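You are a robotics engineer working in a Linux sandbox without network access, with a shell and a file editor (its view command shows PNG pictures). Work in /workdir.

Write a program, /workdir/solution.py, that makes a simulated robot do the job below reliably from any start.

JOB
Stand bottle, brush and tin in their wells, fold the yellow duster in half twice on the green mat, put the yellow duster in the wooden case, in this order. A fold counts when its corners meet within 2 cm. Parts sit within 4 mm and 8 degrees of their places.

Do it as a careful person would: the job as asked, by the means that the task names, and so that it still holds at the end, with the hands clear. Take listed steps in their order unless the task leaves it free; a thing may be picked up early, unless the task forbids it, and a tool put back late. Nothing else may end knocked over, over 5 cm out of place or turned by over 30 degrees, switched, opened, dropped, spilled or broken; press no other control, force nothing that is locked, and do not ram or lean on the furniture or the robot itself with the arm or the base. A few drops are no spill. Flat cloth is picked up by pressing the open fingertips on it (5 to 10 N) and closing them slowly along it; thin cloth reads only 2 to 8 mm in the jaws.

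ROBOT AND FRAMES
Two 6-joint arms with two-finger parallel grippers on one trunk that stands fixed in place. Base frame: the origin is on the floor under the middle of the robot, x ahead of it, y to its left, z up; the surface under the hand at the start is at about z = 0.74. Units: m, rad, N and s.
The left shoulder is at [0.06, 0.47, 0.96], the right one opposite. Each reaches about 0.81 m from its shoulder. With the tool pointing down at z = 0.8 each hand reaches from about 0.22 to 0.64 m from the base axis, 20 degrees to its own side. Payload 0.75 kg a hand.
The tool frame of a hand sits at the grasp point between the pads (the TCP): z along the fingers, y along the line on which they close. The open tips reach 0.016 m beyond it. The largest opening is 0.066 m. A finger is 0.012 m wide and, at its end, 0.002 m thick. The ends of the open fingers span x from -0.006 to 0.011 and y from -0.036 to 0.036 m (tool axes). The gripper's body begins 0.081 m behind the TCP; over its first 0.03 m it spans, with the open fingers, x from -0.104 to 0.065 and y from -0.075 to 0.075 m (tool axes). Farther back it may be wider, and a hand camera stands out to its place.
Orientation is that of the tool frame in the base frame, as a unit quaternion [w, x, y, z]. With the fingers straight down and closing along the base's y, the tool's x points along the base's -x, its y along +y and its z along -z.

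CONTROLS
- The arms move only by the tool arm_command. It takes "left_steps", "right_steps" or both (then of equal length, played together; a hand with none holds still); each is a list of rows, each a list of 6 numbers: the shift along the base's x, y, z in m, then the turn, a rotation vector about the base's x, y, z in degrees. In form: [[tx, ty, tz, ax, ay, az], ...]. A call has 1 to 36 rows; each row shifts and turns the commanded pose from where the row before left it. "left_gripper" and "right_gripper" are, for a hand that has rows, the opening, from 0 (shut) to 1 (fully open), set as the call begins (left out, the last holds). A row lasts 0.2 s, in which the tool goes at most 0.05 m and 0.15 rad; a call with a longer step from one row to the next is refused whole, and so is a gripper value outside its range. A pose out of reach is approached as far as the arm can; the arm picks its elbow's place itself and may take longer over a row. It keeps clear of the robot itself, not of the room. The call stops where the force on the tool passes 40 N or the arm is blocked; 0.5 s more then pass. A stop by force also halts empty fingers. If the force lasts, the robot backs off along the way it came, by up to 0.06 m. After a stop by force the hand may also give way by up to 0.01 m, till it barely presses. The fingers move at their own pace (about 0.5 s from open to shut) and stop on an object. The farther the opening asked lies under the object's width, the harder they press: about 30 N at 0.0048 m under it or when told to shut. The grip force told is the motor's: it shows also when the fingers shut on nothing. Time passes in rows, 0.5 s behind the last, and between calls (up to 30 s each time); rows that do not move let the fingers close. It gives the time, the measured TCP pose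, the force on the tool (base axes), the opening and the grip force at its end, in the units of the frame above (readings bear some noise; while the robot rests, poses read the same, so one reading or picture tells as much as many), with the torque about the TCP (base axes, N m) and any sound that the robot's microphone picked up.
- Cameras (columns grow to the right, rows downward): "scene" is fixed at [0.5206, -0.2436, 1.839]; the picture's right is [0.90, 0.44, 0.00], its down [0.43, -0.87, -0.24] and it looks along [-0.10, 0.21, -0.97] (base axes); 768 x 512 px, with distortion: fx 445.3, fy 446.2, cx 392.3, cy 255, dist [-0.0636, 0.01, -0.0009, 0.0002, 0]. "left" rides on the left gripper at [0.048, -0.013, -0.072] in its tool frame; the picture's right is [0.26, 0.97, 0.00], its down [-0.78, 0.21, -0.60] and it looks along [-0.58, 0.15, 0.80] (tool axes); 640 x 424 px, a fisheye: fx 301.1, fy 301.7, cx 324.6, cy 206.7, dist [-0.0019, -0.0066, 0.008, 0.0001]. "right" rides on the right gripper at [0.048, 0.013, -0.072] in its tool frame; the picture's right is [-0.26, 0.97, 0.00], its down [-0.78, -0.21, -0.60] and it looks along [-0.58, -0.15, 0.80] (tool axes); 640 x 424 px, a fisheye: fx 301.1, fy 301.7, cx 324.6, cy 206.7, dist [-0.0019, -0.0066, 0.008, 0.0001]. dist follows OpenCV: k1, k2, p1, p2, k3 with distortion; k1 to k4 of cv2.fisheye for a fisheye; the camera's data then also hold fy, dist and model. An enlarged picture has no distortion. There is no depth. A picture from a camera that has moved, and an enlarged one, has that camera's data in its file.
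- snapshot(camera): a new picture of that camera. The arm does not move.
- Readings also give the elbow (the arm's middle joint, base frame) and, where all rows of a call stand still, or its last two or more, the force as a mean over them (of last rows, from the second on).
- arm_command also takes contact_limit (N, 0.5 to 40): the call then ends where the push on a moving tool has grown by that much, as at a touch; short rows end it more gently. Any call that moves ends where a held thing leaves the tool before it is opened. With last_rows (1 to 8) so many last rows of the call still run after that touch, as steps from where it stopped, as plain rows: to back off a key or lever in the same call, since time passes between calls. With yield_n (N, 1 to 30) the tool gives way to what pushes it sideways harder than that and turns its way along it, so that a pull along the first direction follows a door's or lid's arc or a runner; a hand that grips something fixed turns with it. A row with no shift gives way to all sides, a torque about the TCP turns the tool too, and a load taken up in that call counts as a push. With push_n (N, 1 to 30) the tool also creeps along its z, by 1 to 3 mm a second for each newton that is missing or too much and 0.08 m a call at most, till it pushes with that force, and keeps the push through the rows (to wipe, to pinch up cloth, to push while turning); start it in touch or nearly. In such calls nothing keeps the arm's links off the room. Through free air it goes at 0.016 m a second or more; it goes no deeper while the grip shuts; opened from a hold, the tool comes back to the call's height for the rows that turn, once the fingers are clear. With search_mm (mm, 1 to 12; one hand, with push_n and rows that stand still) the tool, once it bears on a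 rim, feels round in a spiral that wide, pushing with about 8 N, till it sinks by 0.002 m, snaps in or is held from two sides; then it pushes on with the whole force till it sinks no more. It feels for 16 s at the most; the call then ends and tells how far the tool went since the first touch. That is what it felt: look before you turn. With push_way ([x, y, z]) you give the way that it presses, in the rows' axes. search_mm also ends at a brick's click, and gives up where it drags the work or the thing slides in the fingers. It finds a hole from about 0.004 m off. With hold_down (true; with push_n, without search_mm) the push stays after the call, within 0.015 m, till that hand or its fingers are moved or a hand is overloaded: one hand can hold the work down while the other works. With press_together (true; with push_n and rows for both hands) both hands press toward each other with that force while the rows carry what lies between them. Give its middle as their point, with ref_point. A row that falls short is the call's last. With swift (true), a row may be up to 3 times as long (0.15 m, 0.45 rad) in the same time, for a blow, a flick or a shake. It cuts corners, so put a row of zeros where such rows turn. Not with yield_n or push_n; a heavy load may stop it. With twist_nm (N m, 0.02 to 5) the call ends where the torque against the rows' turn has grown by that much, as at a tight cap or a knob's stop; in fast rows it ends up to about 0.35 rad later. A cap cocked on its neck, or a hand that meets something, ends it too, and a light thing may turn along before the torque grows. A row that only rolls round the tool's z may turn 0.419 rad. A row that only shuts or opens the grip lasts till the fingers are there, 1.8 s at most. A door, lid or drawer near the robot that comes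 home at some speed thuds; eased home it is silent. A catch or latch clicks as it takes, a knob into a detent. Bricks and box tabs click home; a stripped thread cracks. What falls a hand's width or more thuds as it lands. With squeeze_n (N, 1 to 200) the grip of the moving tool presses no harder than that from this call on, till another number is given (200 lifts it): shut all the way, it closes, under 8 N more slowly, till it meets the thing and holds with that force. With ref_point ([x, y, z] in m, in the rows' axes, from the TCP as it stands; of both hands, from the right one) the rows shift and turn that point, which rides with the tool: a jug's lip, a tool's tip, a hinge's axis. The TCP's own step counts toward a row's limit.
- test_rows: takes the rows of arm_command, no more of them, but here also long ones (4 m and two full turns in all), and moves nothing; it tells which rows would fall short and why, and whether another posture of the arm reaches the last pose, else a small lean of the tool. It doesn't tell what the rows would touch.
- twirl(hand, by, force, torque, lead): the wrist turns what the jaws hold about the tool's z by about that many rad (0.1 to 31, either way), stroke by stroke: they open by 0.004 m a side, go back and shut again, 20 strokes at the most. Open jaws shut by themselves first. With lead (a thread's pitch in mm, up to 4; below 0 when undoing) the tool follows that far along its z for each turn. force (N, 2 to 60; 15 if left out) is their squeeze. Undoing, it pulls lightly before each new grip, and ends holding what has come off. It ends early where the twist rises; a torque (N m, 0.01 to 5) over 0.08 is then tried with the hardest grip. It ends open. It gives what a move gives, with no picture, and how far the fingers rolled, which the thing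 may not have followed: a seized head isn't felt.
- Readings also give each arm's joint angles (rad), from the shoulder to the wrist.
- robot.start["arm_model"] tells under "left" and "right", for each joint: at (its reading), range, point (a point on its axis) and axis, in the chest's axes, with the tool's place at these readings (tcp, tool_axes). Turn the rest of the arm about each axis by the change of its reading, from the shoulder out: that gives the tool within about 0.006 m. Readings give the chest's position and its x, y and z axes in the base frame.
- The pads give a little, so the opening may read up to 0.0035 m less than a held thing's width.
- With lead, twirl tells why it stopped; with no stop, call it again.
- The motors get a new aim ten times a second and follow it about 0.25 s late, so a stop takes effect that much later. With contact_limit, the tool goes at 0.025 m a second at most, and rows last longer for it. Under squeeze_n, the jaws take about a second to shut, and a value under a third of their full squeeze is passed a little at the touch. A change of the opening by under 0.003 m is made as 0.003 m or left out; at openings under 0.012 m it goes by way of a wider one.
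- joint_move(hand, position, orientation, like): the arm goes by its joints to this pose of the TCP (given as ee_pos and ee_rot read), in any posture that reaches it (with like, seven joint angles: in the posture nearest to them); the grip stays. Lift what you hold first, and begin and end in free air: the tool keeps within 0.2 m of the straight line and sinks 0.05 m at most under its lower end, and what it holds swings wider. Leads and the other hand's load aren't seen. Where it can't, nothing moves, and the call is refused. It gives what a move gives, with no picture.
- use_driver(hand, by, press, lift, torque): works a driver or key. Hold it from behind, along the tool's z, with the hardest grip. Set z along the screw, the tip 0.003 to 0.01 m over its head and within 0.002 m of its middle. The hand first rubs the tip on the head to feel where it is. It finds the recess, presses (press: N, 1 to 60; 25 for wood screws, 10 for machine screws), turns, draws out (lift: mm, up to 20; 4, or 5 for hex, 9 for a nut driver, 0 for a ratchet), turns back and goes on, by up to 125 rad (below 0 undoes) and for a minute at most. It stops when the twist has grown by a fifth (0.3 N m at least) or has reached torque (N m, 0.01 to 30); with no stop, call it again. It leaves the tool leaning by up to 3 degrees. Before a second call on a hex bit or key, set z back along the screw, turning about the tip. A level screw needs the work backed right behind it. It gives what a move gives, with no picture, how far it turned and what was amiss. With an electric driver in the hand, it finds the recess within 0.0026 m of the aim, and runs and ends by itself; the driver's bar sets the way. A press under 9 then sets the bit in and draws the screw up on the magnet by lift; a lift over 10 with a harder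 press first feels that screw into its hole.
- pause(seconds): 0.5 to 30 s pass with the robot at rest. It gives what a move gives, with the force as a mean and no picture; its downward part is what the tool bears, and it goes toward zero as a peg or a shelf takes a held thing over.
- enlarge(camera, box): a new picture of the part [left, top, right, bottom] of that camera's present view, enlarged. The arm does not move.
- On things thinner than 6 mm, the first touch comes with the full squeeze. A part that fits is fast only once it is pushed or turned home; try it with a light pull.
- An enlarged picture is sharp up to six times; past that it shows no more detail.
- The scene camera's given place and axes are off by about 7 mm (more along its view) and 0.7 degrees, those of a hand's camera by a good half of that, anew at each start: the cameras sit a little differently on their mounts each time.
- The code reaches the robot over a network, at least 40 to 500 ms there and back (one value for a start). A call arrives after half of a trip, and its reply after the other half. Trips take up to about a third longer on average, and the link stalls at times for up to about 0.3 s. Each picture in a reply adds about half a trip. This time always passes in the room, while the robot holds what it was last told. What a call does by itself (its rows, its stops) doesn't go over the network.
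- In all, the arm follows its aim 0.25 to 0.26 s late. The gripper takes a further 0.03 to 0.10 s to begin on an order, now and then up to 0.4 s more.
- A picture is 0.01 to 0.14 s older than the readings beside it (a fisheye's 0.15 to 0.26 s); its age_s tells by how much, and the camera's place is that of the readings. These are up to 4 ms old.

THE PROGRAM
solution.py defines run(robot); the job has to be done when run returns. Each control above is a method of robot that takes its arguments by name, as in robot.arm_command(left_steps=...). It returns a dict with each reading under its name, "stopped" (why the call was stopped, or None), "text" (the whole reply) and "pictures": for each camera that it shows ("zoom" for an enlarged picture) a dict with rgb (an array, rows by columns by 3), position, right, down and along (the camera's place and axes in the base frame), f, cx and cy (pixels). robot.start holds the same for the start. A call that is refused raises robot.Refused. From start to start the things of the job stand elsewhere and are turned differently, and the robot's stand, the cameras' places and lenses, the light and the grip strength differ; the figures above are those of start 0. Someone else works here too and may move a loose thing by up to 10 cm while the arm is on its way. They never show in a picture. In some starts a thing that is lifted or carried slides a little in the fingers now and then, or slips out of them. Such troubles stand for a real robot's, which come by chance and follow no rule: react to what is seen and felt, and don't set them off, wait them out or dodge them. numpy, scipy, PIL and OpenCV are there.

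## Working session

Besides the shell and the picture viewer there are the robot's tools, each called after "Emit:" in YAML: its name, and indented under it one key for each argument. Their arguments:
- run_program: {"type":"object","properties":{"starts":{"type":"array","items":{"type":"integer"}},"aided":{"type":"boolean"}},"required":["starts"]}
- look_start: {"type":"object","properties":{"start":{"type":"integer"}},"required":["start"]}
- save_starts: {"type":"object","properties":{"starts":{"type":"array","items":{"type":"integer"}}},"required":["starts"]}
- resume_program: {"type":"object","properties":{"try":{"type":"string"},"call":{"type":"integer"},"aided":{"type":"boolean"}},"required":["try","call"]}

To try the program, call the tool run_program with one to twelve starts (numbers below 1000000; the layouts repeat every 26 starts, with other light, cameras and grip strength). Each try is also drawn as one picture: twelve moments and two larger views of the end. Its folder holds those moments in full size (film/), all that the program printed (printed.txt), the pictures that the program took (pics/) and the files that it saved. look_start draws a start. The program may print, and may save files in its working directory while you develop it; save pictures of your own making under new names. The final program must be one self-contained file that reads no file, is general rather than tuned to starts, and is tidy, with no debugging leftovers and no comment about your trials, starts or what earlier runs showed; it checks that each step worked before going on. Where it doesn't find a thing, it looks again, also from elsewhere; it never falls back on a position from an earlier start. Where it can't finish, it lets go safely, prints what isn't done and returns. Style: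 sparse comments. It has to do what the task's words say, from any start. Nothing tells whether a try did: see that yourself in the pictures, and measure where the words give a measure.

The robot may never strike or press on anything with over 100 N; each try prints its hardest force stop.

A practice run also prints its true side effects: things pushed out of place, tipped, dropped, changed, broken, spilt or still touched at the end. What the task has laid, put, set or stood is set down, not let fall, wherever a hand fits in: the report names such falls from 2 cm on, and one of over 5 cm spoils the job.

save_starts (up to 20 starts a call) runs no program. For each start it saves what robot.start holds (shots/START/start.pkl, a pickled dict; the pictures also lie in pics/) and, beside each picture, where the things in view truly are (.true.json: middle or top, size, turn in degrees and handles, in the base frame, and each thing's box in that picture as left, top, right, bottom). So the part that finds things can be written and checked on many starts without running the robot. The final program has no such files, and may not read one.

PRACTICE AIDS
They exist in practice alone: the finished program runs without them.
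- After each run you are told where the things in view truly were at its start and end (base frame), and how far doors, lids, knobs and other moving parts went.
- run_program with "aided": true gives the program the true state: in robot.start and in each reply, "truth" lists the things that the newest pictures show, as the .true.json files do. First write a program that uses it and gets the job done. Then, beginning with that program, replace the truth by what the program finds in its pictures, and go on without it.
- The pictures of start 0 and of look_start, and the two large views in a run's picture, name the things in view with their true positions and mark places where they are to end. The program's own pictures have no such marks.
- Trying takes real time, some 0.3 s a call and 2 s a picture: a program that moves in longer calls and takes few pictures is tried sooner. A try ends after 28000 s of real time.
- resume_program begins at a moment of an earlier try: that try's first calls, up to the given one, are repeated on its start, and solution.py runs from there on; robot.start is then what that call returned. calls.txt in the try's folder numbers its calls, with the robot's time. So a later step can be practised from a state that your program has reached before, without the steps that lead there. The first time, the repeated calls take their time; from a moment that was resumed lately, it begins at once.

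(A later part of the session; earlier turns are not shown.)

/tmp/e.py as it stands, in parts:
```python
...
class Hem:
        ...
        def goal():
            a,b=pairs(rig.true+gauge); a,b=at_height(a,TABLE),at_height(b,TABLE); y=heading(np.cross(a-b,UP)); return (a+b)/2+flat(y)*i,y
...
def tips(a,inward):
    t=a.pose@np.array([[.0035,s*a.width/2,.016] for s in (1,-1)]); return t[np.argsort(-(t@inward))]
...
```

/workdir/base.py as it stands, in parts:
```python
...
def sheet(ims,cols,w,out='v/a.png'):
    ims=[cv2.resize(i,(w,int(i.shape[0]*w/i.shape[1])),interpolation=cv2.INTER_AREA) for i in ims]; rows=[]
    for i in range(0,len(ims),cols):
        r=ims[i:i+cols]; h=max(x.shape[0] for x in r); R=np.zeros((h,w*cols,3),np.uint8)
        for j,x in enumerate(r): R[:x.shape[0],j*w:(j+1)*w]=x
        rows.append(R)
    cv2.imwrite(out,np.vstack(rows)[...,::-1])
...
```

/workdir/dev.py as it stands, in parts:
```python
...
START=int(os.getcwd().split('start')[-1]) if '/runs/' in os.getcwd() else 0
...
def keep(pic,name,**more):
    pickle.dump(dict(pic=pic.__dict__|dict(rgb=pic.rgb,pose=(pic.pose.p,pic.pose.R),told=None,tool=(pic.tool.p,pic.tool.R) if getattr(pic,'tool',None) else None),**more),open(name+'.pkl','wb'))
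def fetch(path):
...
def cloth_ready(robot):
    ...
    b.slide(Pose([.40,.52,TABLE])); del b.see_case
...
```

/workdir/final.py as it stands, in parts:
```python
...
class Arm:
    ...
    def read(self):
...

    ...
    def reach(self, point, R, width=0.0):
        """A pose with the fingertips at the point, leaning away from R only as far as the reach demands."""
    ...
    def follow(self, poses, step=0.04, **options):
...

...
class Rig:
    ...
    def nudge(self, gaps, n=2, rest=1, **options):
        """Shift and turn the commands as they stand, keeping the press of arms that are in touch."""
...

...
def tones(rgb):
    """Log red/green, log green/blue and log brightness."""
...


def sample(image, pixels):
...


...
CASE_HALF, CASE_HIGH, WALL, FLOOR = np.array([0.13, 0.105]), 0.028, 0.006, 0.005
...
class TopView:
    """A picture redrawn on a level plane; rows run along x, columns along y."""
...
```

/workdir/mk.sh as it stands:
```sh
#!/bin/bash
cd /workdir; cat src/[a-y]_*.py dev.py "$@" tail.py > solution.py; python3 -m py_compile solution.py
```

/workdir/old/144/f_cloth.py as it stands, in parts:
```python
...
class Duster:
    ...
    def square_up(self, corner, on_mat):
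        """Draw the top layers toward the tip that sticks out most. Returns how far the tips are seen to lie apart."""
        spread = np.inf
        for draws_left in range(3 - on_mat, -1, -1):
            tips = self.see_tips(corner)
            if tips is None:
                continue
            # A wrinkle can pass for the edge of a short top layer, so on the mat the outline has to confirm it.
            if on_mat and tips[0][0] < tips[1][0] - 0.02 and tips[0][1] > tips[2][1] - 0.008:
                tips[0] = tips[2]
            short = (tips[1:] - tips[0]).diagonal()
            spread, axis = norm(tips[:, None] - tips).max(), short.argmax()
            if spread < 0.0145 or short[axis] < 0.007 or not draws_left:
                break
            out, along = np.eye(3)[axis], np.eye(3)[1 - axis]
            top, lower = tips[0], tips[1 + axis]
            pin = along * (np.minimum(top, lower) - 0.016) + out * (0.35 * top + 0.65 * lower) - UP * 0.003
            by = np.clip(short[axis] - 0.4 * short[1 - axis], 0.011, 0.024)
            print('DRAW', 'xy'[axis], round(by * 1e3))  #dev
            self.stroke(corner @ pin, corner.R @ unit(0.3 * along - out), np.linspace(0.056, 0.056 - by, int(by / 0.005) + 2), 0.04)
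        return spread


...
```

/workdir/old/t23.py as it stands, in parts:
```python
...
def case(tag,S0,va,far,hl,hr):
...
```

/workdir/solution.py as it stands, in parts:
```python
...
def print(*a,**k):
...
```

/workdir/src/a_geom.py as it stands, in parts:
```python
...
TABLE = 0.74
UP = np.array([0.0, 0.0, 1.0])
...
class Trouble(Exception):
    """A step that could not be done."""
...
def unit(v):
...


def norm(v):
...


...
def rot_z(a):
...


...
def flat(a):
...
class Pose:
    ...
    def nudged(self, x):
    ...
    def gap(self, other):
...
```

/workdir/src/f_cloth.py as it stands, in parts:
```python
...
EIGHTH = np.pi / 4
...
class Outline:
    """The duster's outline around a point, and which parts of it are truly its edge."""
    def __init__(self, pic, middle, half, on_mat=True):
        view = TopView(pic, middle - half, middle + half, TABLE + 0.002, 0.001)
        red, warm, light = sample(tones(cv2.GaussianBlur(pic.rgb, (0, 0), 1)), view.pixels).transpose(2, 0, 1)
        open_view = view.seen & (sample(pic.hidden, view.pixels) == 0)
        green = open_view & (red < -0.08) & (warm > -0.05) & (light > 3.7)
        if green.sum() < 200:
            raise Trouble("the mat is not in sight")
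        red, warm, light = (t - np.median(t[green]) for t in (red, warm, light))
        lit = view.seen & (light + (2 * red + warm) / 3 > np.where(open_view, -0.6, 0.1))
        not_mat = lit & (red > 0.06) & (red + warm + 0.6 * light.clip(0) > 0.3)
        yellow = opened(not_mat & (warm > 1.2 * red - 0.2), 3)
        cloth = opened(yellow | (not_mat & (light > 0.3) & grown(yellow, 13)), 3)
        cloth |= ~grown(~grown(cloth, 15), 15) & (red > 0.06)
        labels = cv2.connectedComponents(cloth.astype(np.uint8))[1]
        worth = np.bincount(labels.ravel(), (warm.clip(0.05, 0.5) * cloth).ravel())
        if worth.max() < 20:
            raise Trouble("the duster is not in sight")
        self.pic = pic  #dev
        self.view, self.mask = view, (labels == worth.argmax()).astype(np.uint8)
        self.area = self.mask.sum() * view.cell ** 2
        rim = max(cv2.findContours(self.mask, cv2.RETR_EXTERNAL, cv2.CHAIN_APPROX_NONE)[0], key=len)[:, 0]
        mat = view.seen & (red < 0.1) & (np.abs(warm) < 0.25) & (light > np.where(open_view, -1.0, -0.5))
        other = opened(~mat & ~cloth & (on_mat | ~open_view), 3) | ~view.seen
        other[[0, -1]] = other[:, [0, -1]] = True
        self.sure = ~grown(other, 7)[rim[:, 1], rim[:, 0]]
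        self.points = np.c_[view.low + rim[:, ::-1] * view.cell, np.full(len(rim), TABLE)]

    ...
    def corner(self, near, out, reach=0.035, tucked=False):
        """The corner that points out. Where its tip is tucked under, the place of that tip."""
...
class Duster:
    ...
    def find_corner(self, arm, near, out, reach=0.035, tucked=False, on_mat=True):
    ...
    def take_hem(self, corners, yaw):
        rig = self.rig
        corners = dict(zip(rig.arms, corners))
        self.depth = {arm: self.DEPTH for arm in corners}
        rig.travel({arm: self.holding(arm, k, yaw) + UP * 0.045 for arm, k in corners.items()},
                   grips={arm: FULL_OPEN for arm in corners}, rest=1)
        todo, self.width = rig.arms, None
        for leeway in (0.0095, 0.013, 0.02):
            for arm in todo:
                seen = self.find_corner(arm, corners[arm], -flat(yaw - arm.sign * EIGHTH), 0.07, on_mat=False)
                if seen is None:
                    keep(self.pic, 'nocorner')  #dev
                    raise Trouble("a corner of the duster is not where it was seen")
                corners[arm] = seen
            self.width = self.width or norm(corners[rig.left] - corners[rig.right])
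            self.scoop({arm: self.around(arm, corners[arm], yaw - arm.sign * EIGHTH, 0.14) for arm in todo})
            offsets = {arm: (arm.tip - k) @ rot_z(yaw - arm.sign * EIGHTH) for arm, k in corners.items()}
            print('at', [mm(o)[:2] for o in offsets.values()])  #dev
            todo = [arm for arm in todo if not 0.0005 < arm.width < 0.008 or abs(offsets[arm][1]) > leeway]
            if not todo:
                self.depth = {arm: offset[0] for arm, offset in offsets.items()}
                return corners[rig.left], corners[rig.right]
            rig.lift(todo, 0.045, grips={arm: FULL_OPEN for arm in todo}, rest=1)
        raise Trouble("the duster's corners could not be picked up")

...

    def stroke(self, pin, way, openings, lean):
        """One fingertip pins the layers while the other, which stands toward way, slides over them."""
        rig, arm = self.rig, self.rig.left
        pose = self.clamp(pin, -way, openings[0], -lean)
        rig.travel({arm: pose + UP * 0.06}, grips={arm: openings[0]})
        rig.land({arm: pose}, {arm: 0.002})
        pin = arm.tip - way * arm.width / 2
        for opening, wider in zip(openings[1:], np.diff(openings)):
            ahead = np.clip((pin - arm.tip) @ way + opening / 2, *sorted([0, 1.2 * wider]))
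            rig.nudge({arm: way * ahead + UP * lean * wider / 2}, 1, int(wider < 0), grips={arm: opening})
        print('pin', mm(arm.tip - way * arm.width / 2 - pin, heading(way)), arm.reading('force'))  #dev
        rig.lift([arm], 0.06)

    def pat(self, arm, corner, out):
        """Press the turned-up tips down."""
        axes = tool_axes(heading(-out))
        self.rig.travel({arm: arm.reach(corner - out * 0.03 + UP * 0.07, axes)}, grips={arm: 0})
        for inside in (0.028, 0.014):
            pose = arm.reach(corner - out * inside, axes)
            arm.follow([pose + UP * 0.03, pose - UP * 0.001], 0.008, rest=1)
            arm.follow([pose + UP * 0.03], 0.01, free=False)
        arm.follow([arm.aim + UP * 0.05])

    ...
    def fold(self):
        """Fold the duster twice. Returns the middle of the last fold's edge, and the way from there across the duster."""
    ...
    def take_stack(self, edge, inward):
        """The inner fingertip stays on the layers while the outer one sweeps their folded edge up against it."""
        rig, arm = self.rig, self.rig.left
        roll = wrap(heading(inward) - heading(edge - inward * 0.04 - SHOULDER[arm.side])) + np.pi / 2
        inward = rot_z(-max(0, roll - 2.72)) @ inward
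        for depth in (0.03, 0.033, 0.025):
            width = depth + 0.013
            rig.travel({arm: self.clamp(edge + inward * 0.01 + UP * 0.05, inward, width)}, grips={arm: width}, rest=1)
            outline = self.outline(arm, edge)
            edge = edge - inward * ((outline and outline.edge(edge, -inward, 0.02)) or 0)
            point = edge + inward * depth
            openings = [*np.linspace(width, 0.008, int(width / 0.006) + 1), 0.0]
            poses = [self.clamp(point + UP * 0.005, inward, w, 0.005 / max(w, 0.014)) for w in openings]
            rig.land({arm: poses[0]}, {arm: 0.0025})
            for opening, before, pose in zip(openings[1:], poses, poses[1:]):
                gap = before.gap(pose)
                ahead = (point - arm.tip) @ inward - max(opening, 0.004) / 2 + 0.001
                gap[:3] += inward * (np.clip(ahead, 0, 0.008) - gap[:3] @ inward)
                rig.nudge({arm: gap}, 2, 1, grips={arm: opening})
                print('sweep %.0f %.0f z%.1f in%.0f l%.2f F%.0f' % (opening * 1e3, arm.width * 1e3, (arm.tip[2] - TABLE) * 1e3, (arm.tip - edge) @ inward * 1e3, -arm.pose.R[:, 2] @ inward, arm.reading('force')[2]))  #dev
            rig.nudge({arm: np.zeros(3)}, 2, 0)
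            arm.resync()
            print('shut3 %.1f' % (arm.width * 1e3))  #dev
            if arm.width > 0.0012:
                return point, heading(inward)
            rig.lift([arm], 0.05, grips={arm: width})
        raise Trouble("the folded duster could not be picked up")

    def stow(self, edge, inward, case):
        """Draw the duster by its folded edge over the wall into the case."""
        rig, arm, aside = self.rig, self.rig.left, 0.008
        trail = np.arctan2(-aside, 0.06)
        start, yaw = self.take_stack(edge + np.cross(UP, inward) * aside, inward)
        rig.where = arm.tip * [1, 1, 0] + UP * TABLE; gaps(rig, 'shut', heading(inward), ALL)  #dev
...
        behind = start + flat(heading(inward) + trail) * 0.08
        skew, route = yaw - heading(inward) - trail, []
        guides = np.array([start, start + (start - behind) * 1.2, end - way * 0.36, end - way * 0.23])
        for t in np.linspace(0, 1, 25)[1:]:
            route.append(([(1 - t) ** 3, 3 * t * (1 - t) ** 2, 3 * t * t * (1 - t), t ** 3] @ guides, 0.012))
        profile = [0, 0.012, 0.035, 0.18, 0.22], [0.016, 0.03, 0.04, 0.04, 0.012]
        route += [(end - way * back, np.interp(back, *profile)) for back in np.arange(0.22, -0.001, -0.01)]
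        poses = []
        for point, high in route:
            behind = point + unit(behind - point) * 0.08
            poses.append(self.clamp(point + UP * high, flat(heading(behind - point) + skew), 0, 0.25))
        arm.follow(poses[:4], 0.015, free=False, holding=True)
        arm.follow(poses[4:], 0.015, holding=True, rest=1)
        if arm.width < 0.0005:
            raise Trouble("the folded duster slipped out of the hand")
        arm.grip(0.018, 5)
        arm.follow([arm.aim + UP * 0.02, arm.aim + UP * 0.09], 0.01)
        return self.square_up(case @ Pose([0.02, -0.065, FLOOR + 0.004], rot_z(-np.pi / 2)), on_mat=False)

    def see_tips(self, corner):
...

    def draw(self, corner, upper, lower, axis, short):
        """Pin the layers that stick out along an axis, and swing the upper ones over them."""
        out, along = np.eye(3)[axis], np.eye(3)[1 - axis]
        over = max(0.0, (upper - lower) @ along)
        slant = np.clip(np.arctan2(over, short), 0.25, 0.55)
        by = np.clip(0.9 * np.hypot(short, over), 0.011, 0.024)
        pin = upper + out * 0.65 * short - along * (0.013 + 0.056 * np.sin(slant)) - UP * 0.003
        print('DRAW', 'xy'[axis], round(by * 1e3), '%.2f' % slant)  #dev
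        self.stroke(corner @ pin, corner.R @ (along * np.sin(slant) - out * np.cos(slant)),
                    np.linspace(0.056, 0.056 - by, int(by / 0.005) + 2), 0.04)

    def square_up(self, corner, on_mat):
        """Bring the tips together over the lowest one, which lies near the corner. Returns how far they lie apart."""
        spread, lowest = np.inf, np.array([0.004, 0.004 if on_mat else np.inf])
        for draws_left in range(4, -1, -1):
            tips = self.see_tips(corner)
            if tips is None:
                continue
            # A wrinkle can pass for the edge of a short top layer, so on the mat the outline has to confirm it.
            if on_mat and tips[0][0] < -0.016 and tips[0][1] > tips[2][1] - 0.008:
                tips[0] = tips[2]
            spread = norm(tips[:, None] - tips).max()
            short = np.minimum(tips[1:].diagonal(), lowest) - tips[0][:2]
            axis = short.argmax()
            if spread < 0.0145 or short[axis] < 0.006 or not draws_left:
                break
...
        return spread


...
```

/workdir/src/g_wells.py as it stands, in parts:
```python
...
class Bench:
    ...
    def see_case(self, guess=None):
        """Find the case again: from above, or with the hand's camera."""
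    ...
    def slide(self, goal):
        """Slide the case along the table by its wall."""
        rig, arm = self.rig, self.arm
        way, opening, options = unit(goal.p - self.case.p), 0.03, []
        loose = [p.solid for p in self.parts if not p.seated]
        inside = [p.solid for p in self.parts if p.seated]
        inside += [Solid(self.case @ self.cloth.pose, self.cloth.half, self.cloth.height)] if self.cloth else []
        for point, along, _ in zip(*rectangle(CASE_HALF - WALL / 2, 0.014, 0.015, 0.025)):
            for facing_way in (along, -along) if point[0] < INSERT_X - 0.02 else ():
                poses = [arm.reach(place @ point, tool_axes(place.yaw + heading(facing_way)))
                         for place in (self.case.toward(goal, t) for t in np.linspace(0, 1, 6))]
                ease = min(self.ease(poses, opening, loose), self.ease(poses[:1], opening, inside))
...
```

```bash
cd /workdir && for r in $(seq 123 143); do f=$(ls -d runs/${r}_* 2>/dev/null | head -1); [ -n "$f" ] && echo "$r n=$(ls -d runs/${r}_* | wc -l) $(grep -E 'aside *(=|,)|aside.*START' $f/solution.py | grep -v -E 'ahead, aside|for aside|via =|not aside|abs\(aside' | tr -s ' ' | tr '\n' ' ' | cut -c1-200)"; done; for r in 124 125 126 127 128 129 130; do echo "== $r"; for d in runs/${r}_*; do echo "${d##*start} $(grep -hE '^(shut|CASE|aside|var|V) ' $d/log.txt | sed 's/, /,/g' | tr '\n' ' ' | cut -c1-170)"; done; done | head -90
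```

```text
123 n=12 
124 n=4 
125 n=4 
126 n=12 
127 n=12 
128 n=1 
129 n=1 
130 n=1 
131 n=12 
132 n=12  rig, arm, aside = self.rig, self.rig.left, self.aside  trail = np.arctan2(-aside, 0.06)  start, yaw = self.take_stack(edge + np.cross(UP, inward) * aside, inward)  d.aside=[0,.035][i%3>0]; d.lean=.17
133 n=12  rig, arm, aside = self.rig, self.rig.left, self.aside  trail = np.arctan2(-aside, 0.06)  start, yaw = self.take_stack(edge + np.cross(UP, inward) * aside, inward)  d.aside=0.01; d.lean=.25; d.depths=
134 n=12  rig, arm, aside = self.rig, self.rig.left, self.aside  trail = np.arctan2(-aside, 0.06)  start, yaw = self.take_stack(edge + np.cross(UP, inward) * aside, inward)  d.aside=0.0; d.lean=.25; d.depths=(
135 n=12  rig, arm, aside = self.rig, self.rig.left, 0.008  trail = np.arctan2(-aside, 0.06)  start, yaw = self.take_stack(edge + np.cross(UP, inward) * aside, inward) 
136 n=1  rig, arm, aside = self.rig, self.rig.left, 0.008  trail = np.arctan2(-aside, 0.06)  start, yaw = self.take_stack(edge + np.cross(UP, inward) * aside, inward) 
137 n=1  rig, arm, aside = self.rig, self.rig.left, 0.008  trail = np.arctan2(-aside, 0.06)  start, yaw = self.take_stack(edge + np.cross(UP, inward) * aside, inward) 
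138 n=1  rig, arm, aside = self.rig, self.rig.left, 0.008  trail = np.arctan2(-aside, 0.06)  start, yaw = self.take_stack(edge + np.cross(UP, inward) * aside, inward) 
139 n=1  rig, arm, aside = self.rig, self.rig.left, 0.008  trail = np.arctan2(-aside, 0.06)  start, yaw = self.take_stack(edge + np.cross(UP, inward) * aside, inward) 
140 n=1  rig, arm, aside = self.rig, self.rig.left, 0.008  trail = np.arctan2(-aside, 0.06)  start, yaw = self.take_stack(edge + np.cross(UP, inward) * aside, inward) 
141 n=1  rig, arm, aside = self.rig, self.rig.left, 0.008  trail = np.arctan2(-aside, 0.06)  start, yaw = self.take_stack(edge + np.cross(UP, inward) * aside, inward) 
142 n=1  rig, arm, aside = self.rig, self.rig.left, 0.008  trail = np.arctan2(-aside, 0.06)  start, yaw = self.take_stack(edge + np.cross(UP, inward) * aside, inward) 
143 n=1  rig, arm, aside = self.rig, self.rig.left, 0.008  trail = np.arctan2(-aside, 0.06)  start, yaw = self.take_stack(edge + np.cross(UP, inward) * aside, inward) 
== 124
10 shut 30.7 [2,0,0] shut 30.7 [-2,1,-1] shut 30.7 [-2,0,-2] shut 29.1 [0,1,-3] shut 37.1 [1,1,-2] shut 29.4 [-1,1,-1] shut 29.1 [0,-1,1] shut 38.4 [0,1,-3] shut 38.1 [1,-1,
18 shut 38.3 [-2,0,-1] shut 30.6 [2,0,-1] shut 30.7 [1,0,1] shut 28.8 [3,1,12] shut 30.1 [2,2,9] shut 30.7 [1,0,4] shut 29.0 [0,0,-4] shut 0.0 [-235,821,157] 
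5 shut 30.8 [-2,1,-5] shut 30.4 [-2,0,-3] shut 30.4 [-3,0,-2] shut 29.1 [0,0,2] shut 37.1 [-1,2,-1] shut 37.1 [1,0,0] shut 29.2 [-3,-1,0] shut 29.1 [1,3,-2] 
7 shut 30.8 [0,0,-4] shut 30.6 [-3,-1,-7] shut 30.8 [0,0,0] shut 29.2 [-2,0,0] shut 37.2 [-1,2,-1] shut 0.0 [9,-14,48] shut 29.4 [0,3,2] shut 29.2 [-1,-1,-2] 
== 125
31 shut 30.7 [1,1,0] shut 29.2 [0,0,0] shut 38.5 [3,-1,0] CASE [[-11,4,1],[-8,4,11],[-19,14,5]] max 24/24 
32 shut 30.9 [-2,1,-2] shut 29.2 [1,1,-2] shut 30.9 [0,0,0] shut 29.2 [0,2,0] shut 38.4 [-2,1,-3] CASE [[-3,4,2],[-5,3,3],[-10,6,5]] max 12/13 
44 shut 38.3 [0,-1,-2] shut 30.7 [0,-1,-2] shut 29.0 [0,-2,-1] 
53 shut 30.5 [3,-1,2] shut 29.2 [1,0,-2] shut 38.4 [0,0,0] CASE [[-2,-9,1],[-8,2,4],[-19,15,0]] max 30/30 
== 126
10 
13 
14 
24 
25 
30 
35 
41 
44 
49 
7 
8 
== 127
10 shut 30.7 [0,1,-2] shut 29.1 [0,0,-4] shut 38.4 [-1,0,-3] CASE [[3,-8,1],[-4,5,8],[-7,9,9]] max 20/21 
13 shut 38.2 [-1,0,-1] shut 30.7 [-2,0,-2] shut 29.0 [0,-1,-2] shut 38.2 [0,0,0] CASE [[18,-4,5],[6,9,7],[-16,14,8]] max 39/39 
14 shut 29.0 [0,0,-1] shut 30.6 [-3,0,-5] shut 29.0 [-1,0,-1] shut 38.2 [3,1,-1] CASE [[15,1,1],[23,22,8],[-30,53,1]] max 69/69 
24 shut 30.8 [0,0,-1] shut 29.3 [0,-3,-1] shut 30.8 [0,-3,-1] shut 29.3 [-1,-1,0] shut 38.5 [0,0,-1] CASE [[11,-6,5],[-4,-7,6],[-9,-3,7]] max 20/20 
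25 shut 38.4 [-1,0,-2] shut 30.8 [4,0,6] shut 29.3 [-1,-2,0] shut 38.4 [2,0,1] CASE [[-3,4,0],[-48,-26,1],[-40,-5,5]] max 55/55 
30 shut 30.7 [0,0,2] shut 29.1 [1,2,-2] shut 38.4 [-1,1,-1] CASE [[-2,-6,3],[-10,8,6],[-22,25,0]] max 37/37 
35 shut 38.4 [0,0,-1] shut 30.8 [0,-1,0] shut 29.2 [-1,1,-3] shut 38.4 [-1,-1,-1] shut 38.4 [0,1,-1] CASE [[0,0,5],[-9,13,6],[-10,12,7]] max 16/17 
41 shut 38.1 [1,0,-3] shut 30.5 [0,0,0] shut 29.1 [2,1,-3] shut 38.4 [0,-1,-2] CASE [[-4,-1,1],[-6,5,6],[-11,11,9]] max 16/18 
44 shut 38.3 [1,-1,-2] shut 30.7 [1,-1,0] shut 29.0 [0,-1,0] shut 38.3 [0,1,-1] CASE [[-1,0,4],[-5,8,6],[-9,5,6]] max 10/12 
49 shut 38.2 [-1,-1,-3] shut 30.7 [1,0,-1] shut 29.1 [2,0,-2] shut 38.5 [-1,2,0] 
7 shut 30.8 [1,0,1] shut 29.2 [-1,1,-2] shut 38.2 [0,1,-5] CASE [[-3,5,4],[-28,2,4],[-35,7,6]] max 36/36 
8 shut 30.5 [1,0,-1] shut 29.0 [2,-1,0] shut 38.3 [0,0,-2] CASE [[9,-6,3],[4,-2,10],[-10,6,8]] max 22/23 
== 128
13 shut [[-8,3,4],[-11,-6,7],[-2,-2,15]] max 13/15 CASE [[-201,-98,-15],[-200,-105,-10],[-187,-112,-4]] max 226/226 
== 129
13 shut [[17,-5,4],[7,11,7],[-4,9,8]] max 25/25 CASE [[19,-3,5],[7,9,7],[-15,13,8]] max 38/38 
== 130
13 CASE [[12,5,3],[-1,14,7],[-16,10,7]] max 28/28 
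```

```bash
cd /workdir && cat > t2.py <<'EOF'
import re,glob,numpy as np
R=np.array([[np.cos(.72),-np.sin(.72)],[np.sin(.72),np.cos(.72)]])
for run in (131,132,133,134,135,144,146,147):
    rows=[]
    for f in sorted(glob.glob(f'runs/{run}_*/log.txt'),key=lambda f:int(f.split('start')[1].split('/')[0])):
        L=[l for l in open(f) if ('max' in l and l.split()[0] in('shut','AL','CASE','MAT')) or l.startswith('shut3')]
        i=[k for k,l in enumerate(L) if l.startswith('shut [')]
        if not i or i[-1]+1>=len(L): continue
        g=lambda l:np.array(re.findall(r'-?\d+',l.split('max')[0]),float).reshape(3,3)[:,:2]@R
        a,b=g(L[i[-1]]),g(L[i[-1]+1]); s=int(f.split('start')[1].split('/')[0])
        rows.append('%d:A%d d%d,%d,%d'%(s,a[0,1],*(b-a)[:,1]))
    print(run,' '.join(rows))
EOF
python3 t2.py; tail -25 runs/132_start22/solution.py; cat tail.py; ls cache | tr '\n' ' '
```

```text
131 
132 0:A1 d2,6,14 2:A-11 d-1,0,24 3:A-4 d3,7,12 5:A7 d0,5,11 7:A-3 d-4,0,26 10:A-2 d6,12,10 13:A-10 d-3,0,11 14:A-11 d2,1,28 16:A-1 d-2,8,28 22:A0 d-2,6,14 28:A-15 d0,6,11 29:A-6 d-1,-3,26
133 0:A-8 d3,5,21 2:A0 d10,17,17 3:A-8 d9,14,21 5:A1 d4,13,23 7:A4 d2,11,14 10:A7 d6,13,19 13:A-8 d6,6,14 14:A-7 d7,10,14 16:A3 d0,8,12 22:A-4 d4,14,18 28:A-1 d5,12,11 29:A0 d2,10,14
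134 0:A-11 d0,1,11 5:A4 d0,7,6 6:A-1 d-4,0,13 8:A-3 d2,8,13 14:A-18 d0,-1,22 18:A-19 d0,1,13 24:A-4 d4,4,30 25:A-11 d3,3,16 34:A2 d0,4,14 36:A10 d-3,3,20 39:A0 d6,16,21 48:A0 d2,10,17
135 0:A-2 d2,4,4 2:A6 d-1,7,16 5:A-5 d7,11,12 7:A4 d5,12,24 13:A-2 d2,4,4 14:A-10 d10,11,16 18:A2 d2,8,11 24:A0 d0,5,17 28:A7 d-1,4,17 36:A8 d7,18,16 39:A4 d4,10,16 48:A2 d3,13,13
144 208:A-4 d3,6,17 210:A2 d0,9,10 213:A4 d0,17,22 215:A-5 d11,19,16 216:A3 d0,6,8 218:A-6 d10,14,15 221:A-2 d8,11,19 222:A-8 d10,10,24 226:A3 d0,-2,20 228:A3 d0,6,20 231:A5 d2,5,22 233:A-3 d-3,2,15
146 209:A-1 d2,4,13 211:A3 d4,9,16 212:A-5 d0,8,10 214:A4 d-2,8,22 217:A-21 d3,8,21 219:A-13 d-1,0,33 220:A-10 d1,13,22 223:A0 d9,19,19 224:A5 d1,7,4 225:A-3 d-4,11,17 227:A-18 d2,7,34 229:A-17 d3,4,7
147 237:A-12 d2,18,30 238:A-10 d4,8,28 240:A0 d-3,8,22 243:A-4 d4,10,14 245:A0 d3,6,8 246:A-8 d0,14,19 249:A2 d1,6,14 251:A2 d1,8,9 253:A3 d1,6,7 255:A0 d2,6,9 258:A-4 d-2,11,13
    rig,case=surveyed(robot); b=Bench(rig,case); b.parts=[]; b.see_case=lambda guess=None: b.set_case(guess or b.case)
    b.slide(Pose([.40,.52,TABLE])); del b.see_case
    return rig,b
def G(rig, tag, yaw, name=None):
    rig.where = rig.left.tip * [1, 1, 0] + UP * TABLE
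    gaps(rig, tag, yaw, ALL)
    if name in ('turn', 'wall'): keep(rig.left.look(), name)
def run(robot):
    rig,b=cloth_ready(robot); d=Duster(rig); b.see_case(); i=[0, 2, 3, 5, 7, 10, 13, 14, 16, 22, 28, 29].index(START)
    d.aside=[0,.035][i%3>0]; d.lean=.17; print('V',d.aside)
    edge, inward = d.fold(); print('spread %.0f' % (1e3 * d.stow(edge, inward, b.case)))

_run=run
class Counting:
    def __init__(s,r): s.__dict__.update(r=r,n=0)
    def __setattr__(s,k,v): setattr(s.r,k,v)
    def __getattr__(s,k):
        f=getattr(s.r,k)
        if k in ('start','Refused'): return f
        def g(*a,**kw): s.__dict__['n']+=1; return f(*a,**kw)
        return g
def run(robot):
    import traceback
    try: _run(Counting(robot))
    except Exception as e: print('EXC',repr(e),[(f.name,f.lineno) for f in traceback.extract_tb(e.__traceback__)[-3:]])

_run=run
class Counting:
    def __init__(s,r): s.__dict__.update(r=r,n=0)
    def __setattr__(s,k,v): setattr(s.r,k,v)
    def __getattr__(s,k):
        f=getattr(s.r,k)
        if k in ('start','Refused'): return f
        def g(*a,**kw): s.__dict__['n']+=1; return f(*a,**kw)
        return g
def run(robot):
    import traceback
    try: _run(Counting(robot))
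    except Exception as e: print('EXC',repr(e),[(f.name,f.lineno) for f in traceback.extract_tb(e.__traceback__)[-3:]])
0.pkl 10.pkl 112.pkl 13.pkl 138.pkl 14.pkl 16.pkl 18.pkl 2.pkl 22.pkl 24.pkl 25.pkl 28.pkl 29.pkl 3.pkl 34.pkl 36.pkl 39.pkl 48.pkl 5.pkl 6.pkl 60.pkl 65.pkl 7.pkl 8.pkl 86.pkl 
```

```bash
cd /workdir && cat > t1.py <<'EOF'
exec(open('base.py').read())
p,d=fetch('runs/147_start256/nocorner.pkl')
near=np.array([.435,.018,TABLE])
try:
    o=Outline(p,near,.12,False); print(o.area,o.corner(near,-flat(-.11-EIGHTH),.07))
    im=sample(p.rgb,o.view.pixels).clip(0,255).astype(np.uint8); m=im.copy(); m[o.mask>0]=255
    sheet([im,m],2,400)
except Trouble as e: print(e)
view=TopView(p,near-.12,near+.12,TABLE+.002,.001)
t=sample(tones(cv2.GaussianBlur(p.rgb,(0,0),1)),view.pixels); ov=view.seen&(sample(p.hidden,view.pixels)==0)
red,warm,light=t.transpose(2,0,1)
g=ov&(red<-.08)&(warm>-.05)&(light>3.7); print(g.sum(),np.median(t[g],0) if g.any() else 0)
for pt in [(.42,.03),(.40,.06),(.38,0),(.5,.06),(.44,.012),(.46,-.01),(.5,-.05)]:
    i,j=((np.array(pt)-view.low[:2])/.001).astype(int); print(pt,t[i,j],ov[i,j])
EOF
python3 t1.py; sed -n '/^def tones/,/^def /p' src/*.py | head; sed -n '/^def case_guesses/,/^def /p' src/*.py; sed -n '/^def search_shape/,/^def /p' src/*.py
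```

```text
the mat is not in sight
11 [-0.0818  0.363   4.7762]
(0.42, 0.03) [-0.0701  0.3575  4.8768] True
(0.4, 0.06) [-0.0415  0.3403  4.9315] False
(0.38, 0) [-0.0178  0.3214  5.1081] True
(0.5, 0.06) [-0.0449  0.389   4.0787] True
(0.44, 0.012) [0.4133 1.2147 4.6418] True
(0.46, -0.01) [0.3979 1.1244 4.8335] True
(0.5, -0.05) [0.1402 0.6965 5.235 ] True
def tones(rgb):
    """Log red/green, log green/blue and log brightness."""
    v = np.log(np.asarray(rgb, np.float32) + 6)
    return np.stack([v[..., 0] - v[..., 1], v[..., 1] - v[..., 2], v.mean(-1)], -1)


def sample(image, pixels):
def case_guesses(pic):
    view = TopView(pic, [0.1, -0.5], [0.9, 0.75], TABLE + INSERT_TOP, 0.004)
    red, warm, _ = tones(cv2.GaussianBlur(view.rgb, (0, 0), 0.7)).transpose(2, 0, 1)
    green = np.clip((0.1 - red) / 0.12, 0, 1)
    wood = np.clip((red + warm - 0.42) / 0.2, 0, 1) * np.clip((red - 0.15) / 0.1, 0, 1)
    foam = (1 - green) * np.clip((0.62 - red - warm) / 0.15, 0, 1)
    x, y = np.mgrid[-46:47, -46:47] * view.cell
    found = []
    for yaw in np.radians(np.arange(0, 360, 10)):
        u, v = x * np.cos(yaw) + y * np.sin(yaw), y * np.cos(yaw) - x * np.sin(yaw)
        out = np.maximum(np.abs(u) - CASE_HALF[0], np.abs(v) - CASE_HALF[1])
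        holes = (np.abs(u - WELL_X) < 0.019) & (np.abs(v) < 0.092)
        zones = [(1 - wood, (out > 0.005) & (out < 0.02)), (wood, (out < -0.008) & (u < INSERT_X - 0.006)),
                 (foam, (out < -WALL) & (u > INSERT_X) & ~holes)]
        score = sum(cv2.filter2D(m * view.seen, -1, (z / z.sum()).astype(np.float32), borderType=0) for m, z in zones)
        _, best, _, at = cv2.minMaxLoc(score)
        found.append((best, Pose(at_height(view.point(*at), TABLE), rot_z(yaw))))
    return [pose for _, pose in sorted(found, key=lambda f: -f[0])[:4]]


def level_spread(shift, turn):
def search_shape(pic, shape, pose, spread, hidden):
    """Cross-entropy search, coarse to fine, for the pose whose edges show the expected contrast."""
    rng = np.random.default_rng(0)
    k = spread.shape[1]
    mean, cov = np.zeros(k), np.eye(k)
    for _ in range(7):
        at = pose.nudged(spread @ mean)
        points, uv, n, step = seen_edges(pic, shape, at, hidden)
        if len(points) < 12:
            break
        few = slice(None, None, len(points) // 160 + 1)
        points, uv, n, step = points[few], uv[few], n[few], step[few]
        slopes = pixel_slopes(pic, at, points, uv, spread)
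        tries = rng.multivariate_normal(np.zeros(k), cov, 900)
        moves = np.einsum("ijk,mk->mij", slopes, tries)
        scale = np.clip(0.5 * np.sqrt(((moves * n).sum(-1) ** 2).mean()), 1.5, 12)
        image = tones(cv2.GaussianBlur(pic.rgb, (0, 0), scale / 2))
        contrast = sample(image, uv + moves + scale * n) - sample(image, uv + moves - scale * n)
        score = np.clip(strength(contrast, step), -0.3, 1).mean(1) - 0.002 * ((tries + mean) ** 2).sum(1)
        best = tries[np.argsort(-score)[:40]]
        mean, cov = mean + best.mean(0), 0.8 * np.cov(best.T).reshape(k, k) + 0.12 * cov
    return mean


def match_edges(image, uv, n, step, reach):
```

```bash
cd /workdir && mkdir -p old/147 && cp src/*.py old/147/ && python3 - <<'EOF'
p='src/f_cloth.py'; s=open(p).read()
def rep(a,b):
    global s
    assert s.count(a)==1,a
    s=s.replace(a,b)
rep("""        green = open_view & (red < -0.08) & (warm > -0.05) & (light > 3.7)
""","""        green = open_view & (red < 0.05) & (warm > -0.05) & (light > 3.7)
        green &= red < max(-0.08, np.percentile(np.append(red[green], 0), 10) + 0.04)
""")
rep("""                seen = self.find_corner(arm, corners[arm], -flat(yaw - arm.sign * EIGHTH), 0.07, on_mat=False)
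                if seen is None:
                    keep(self.pic, 'nocorner')  #dev
                    raise Trouble("a corner of the duster is not where it was seen")
                corners[arm] = seen
""","""                out = -flat(yaw - arm.sign * EIGHTH)
                for _ in range(3):
                    seen = self.find_corner(arm, corners[arm], out, 0.07, on_mat=False)
                    if seen is not None:
                        break
                    keep(self.pic, 'nocorner'); print('DOUBT corner')  #dev
                    arm.follow([arm.reach(arm.tip + (UP + out) * 0.015, arm.aim.R)], rest=1)
                else:
                    raise Trouble("a corner of the duster is not where it was seen")
                corners[arm] = seen
""")
rep('''    def stroke(self, pin, way, openings, lean):
        """One fingertip pins the layers while the other, which stands toward way, slides over them."""''','''    def stroke(self, pin, way, openings, lean, swing=0.0):
        """One fingertip pins the layers while the other, which stands toward way, slides over them and swings round it."""''')
rep("""            rig.nudge({arm: way * ahead + UP * lean * wider / 2}, 1, int(wider < 0), grips={arm: opening})
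""","""            turn = swing / (len(openings) - 1)
            shift = way * ahead + (np.cross(UP, way) * turn * opening + UP * lean * wider) / 2
            self.press_on(np.r_[shift, UP * turn], opening, 1, int(wider < 0))
            way = rot_z(turn) @ way
""")
rep('''    def pat(self''','''    def press_on(self, gap, opening, n, rest):
        """Shift the pressing hand and set its fingers, going on where the cloth slides out from between them."""
        rig, arm = self.rig, self.rig.left
        aim = arm.command.nudged(gap)
        if "left the tool" in (rig.nudge({arm: gap}, n, rest, grips={arm: opening}) or ""):
            rig.nudge({arm: arm.command.gap(aim)})

    def pat(self''')
rep("rig.nudge({arm: gap}, 2, 1, grips={arm: opening})","self.press_on(gap, opening, 2, 1)")
rep("for depth in (0.03, 0.033, 0.025):","for depth in (0.024, 0.027, 0.021):")
a=s.index("    def draw(self"); b=s.index("    def square_up")
s=s[:a]+'''    def draw(self, corner, top, lower, axis):
        """Pin the layers that stick out along an axis, and swing the upper ones over them."""
        out, along = np.eye(3)[axis], np.eye(3)[1 - axis]
        pin = along * (np.minimum(top, lower) - 0.016) + out * (0.4 * top + 0.6 * lower) - UP * 0.003
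        by = np.clip(1.2 * (lower - top)[axis], 0.012, 0.026)
        print('DRAW', 'xy'[axis], round(by * 1e3))  #dev
        self.stroke(corner @ pin, corner.R @ unit(0.3 * along - out), np.linspace(0.056, 0.056 - by, int(by / 0.005) + 2),
                    0.04, by * (6, -3)[axis])

'''+s[b:]
rep("""        \"\"\"Bring the tips together over the lowest one, which lies near the corner. Returns how far they lie apart.\"\"\"
        spread, lowest = np.inf, np.array([0.004, 0.004 if on_mat else np.inf])
""","""        \"\"\"Draw the top layers toward the tip that sticks out most. Returns how far the tips are seen to lie apart.\"\"\"
        spread = np.inf
""")
rep("""            spread = norm(tips[:, None] - tips).max()
            short = np.minimum(tips[1:].diagonal(), lowest) - tips[0][:2]
            axis = short.argmax()
            if spread < 0.0145 or short[axis] < 0.006 or not draws_left:
                break
            self.draw(corner, tips[0], tips[1 + axis], axis, short[axis])
""","""            short = (tips[1:] - tips[0]).diagonal()
            spread, axis = norm(tips[:, None] - tips).max(), short.argmax()
            if spread < (0.016 if on_mat else 0.0145) or short[axis] < 0.007 or not draws_left:
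                break
            self.draw(corner, tips[0], tips[1 + axis], axis)
""")
rep("""        rig, arm, aside = self.rig, self.rig.left, 0.008
        trail = np.arctan2(-aside, 0.06)
""","""        rig, arm, aside = self.rig, self.rig.left, self.aside
        trail = np.arctan2(-aside, 0.06)
""")
rep("""        end, way = case @ [aside - 0.046, 0.057, 0], flat(case.yaw + np.pi / 2 + trail)
""","""        end, way = case @ self.end, flat(case.yaw + np.pi / 2 + trail - self.turn)
""")
rep("profile = [0, 0.012, 0.035, 0.18, 0.22], [0.016, 0.03, 0.04, 0.04, 0.012]","profile = self.profile")
rep("""        return self.square_up(case @ Pose([0.02, -0.065, FLOOR + 0.004], rot_z(-np.pi / 2)), on_mat=False)
""","""        frame = case @ Pose(self.end, rot_z(-np.pi / 2 - self.turn))
        return self.square_up(frame + frame.R @ [0.127, 0.066 - aside, FLOOR + 0.004], on_mat=False)
""")
open(p,'w').write(s)
p='src/g_wells.py'; s=open(p).read()
rep("way, opening, options = unit(goal.p - self.case.p), 0.03, []","way, opening, options = unit(goal.p - self.case.p), 0.02 if self.cloth else 0.03, []")
open(p,'w').write(s)
EOF
cat > exp.py <<'EOF'
def run(robot):
    rig,b=cloth_ready(robot); d=Duster(rig); b.see_case(); i=[0, 2, 3, 5, 7, 10, 13, 14, 16, 22, 28, 29].index(START)
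    if i%2: d.aside,d.turn,d.end,d.profile=-.02,.32,[-.03,.068,0],([0, 0.012, 0.035, 0.19, 0.225], [0.016, 0.03, 0.042, 0.042, 0.012])
    else: d.aside,d.turn,d.end,d.profile=0.,0,[-.046,.062,0],([0, 0.02, 0.055, 0.15, 0.19, 0.225], [0.016, 0.04, 0.068, 0.068, 0.044, 0.012])
    print('REDO V',i%2)
    edge, inward = d.fold(); print('spread %.0f' % (1e3 * d.stow(edge, inward, b.case)))
EOF
./mk.sh exp.py
```

```text
(no output)
```

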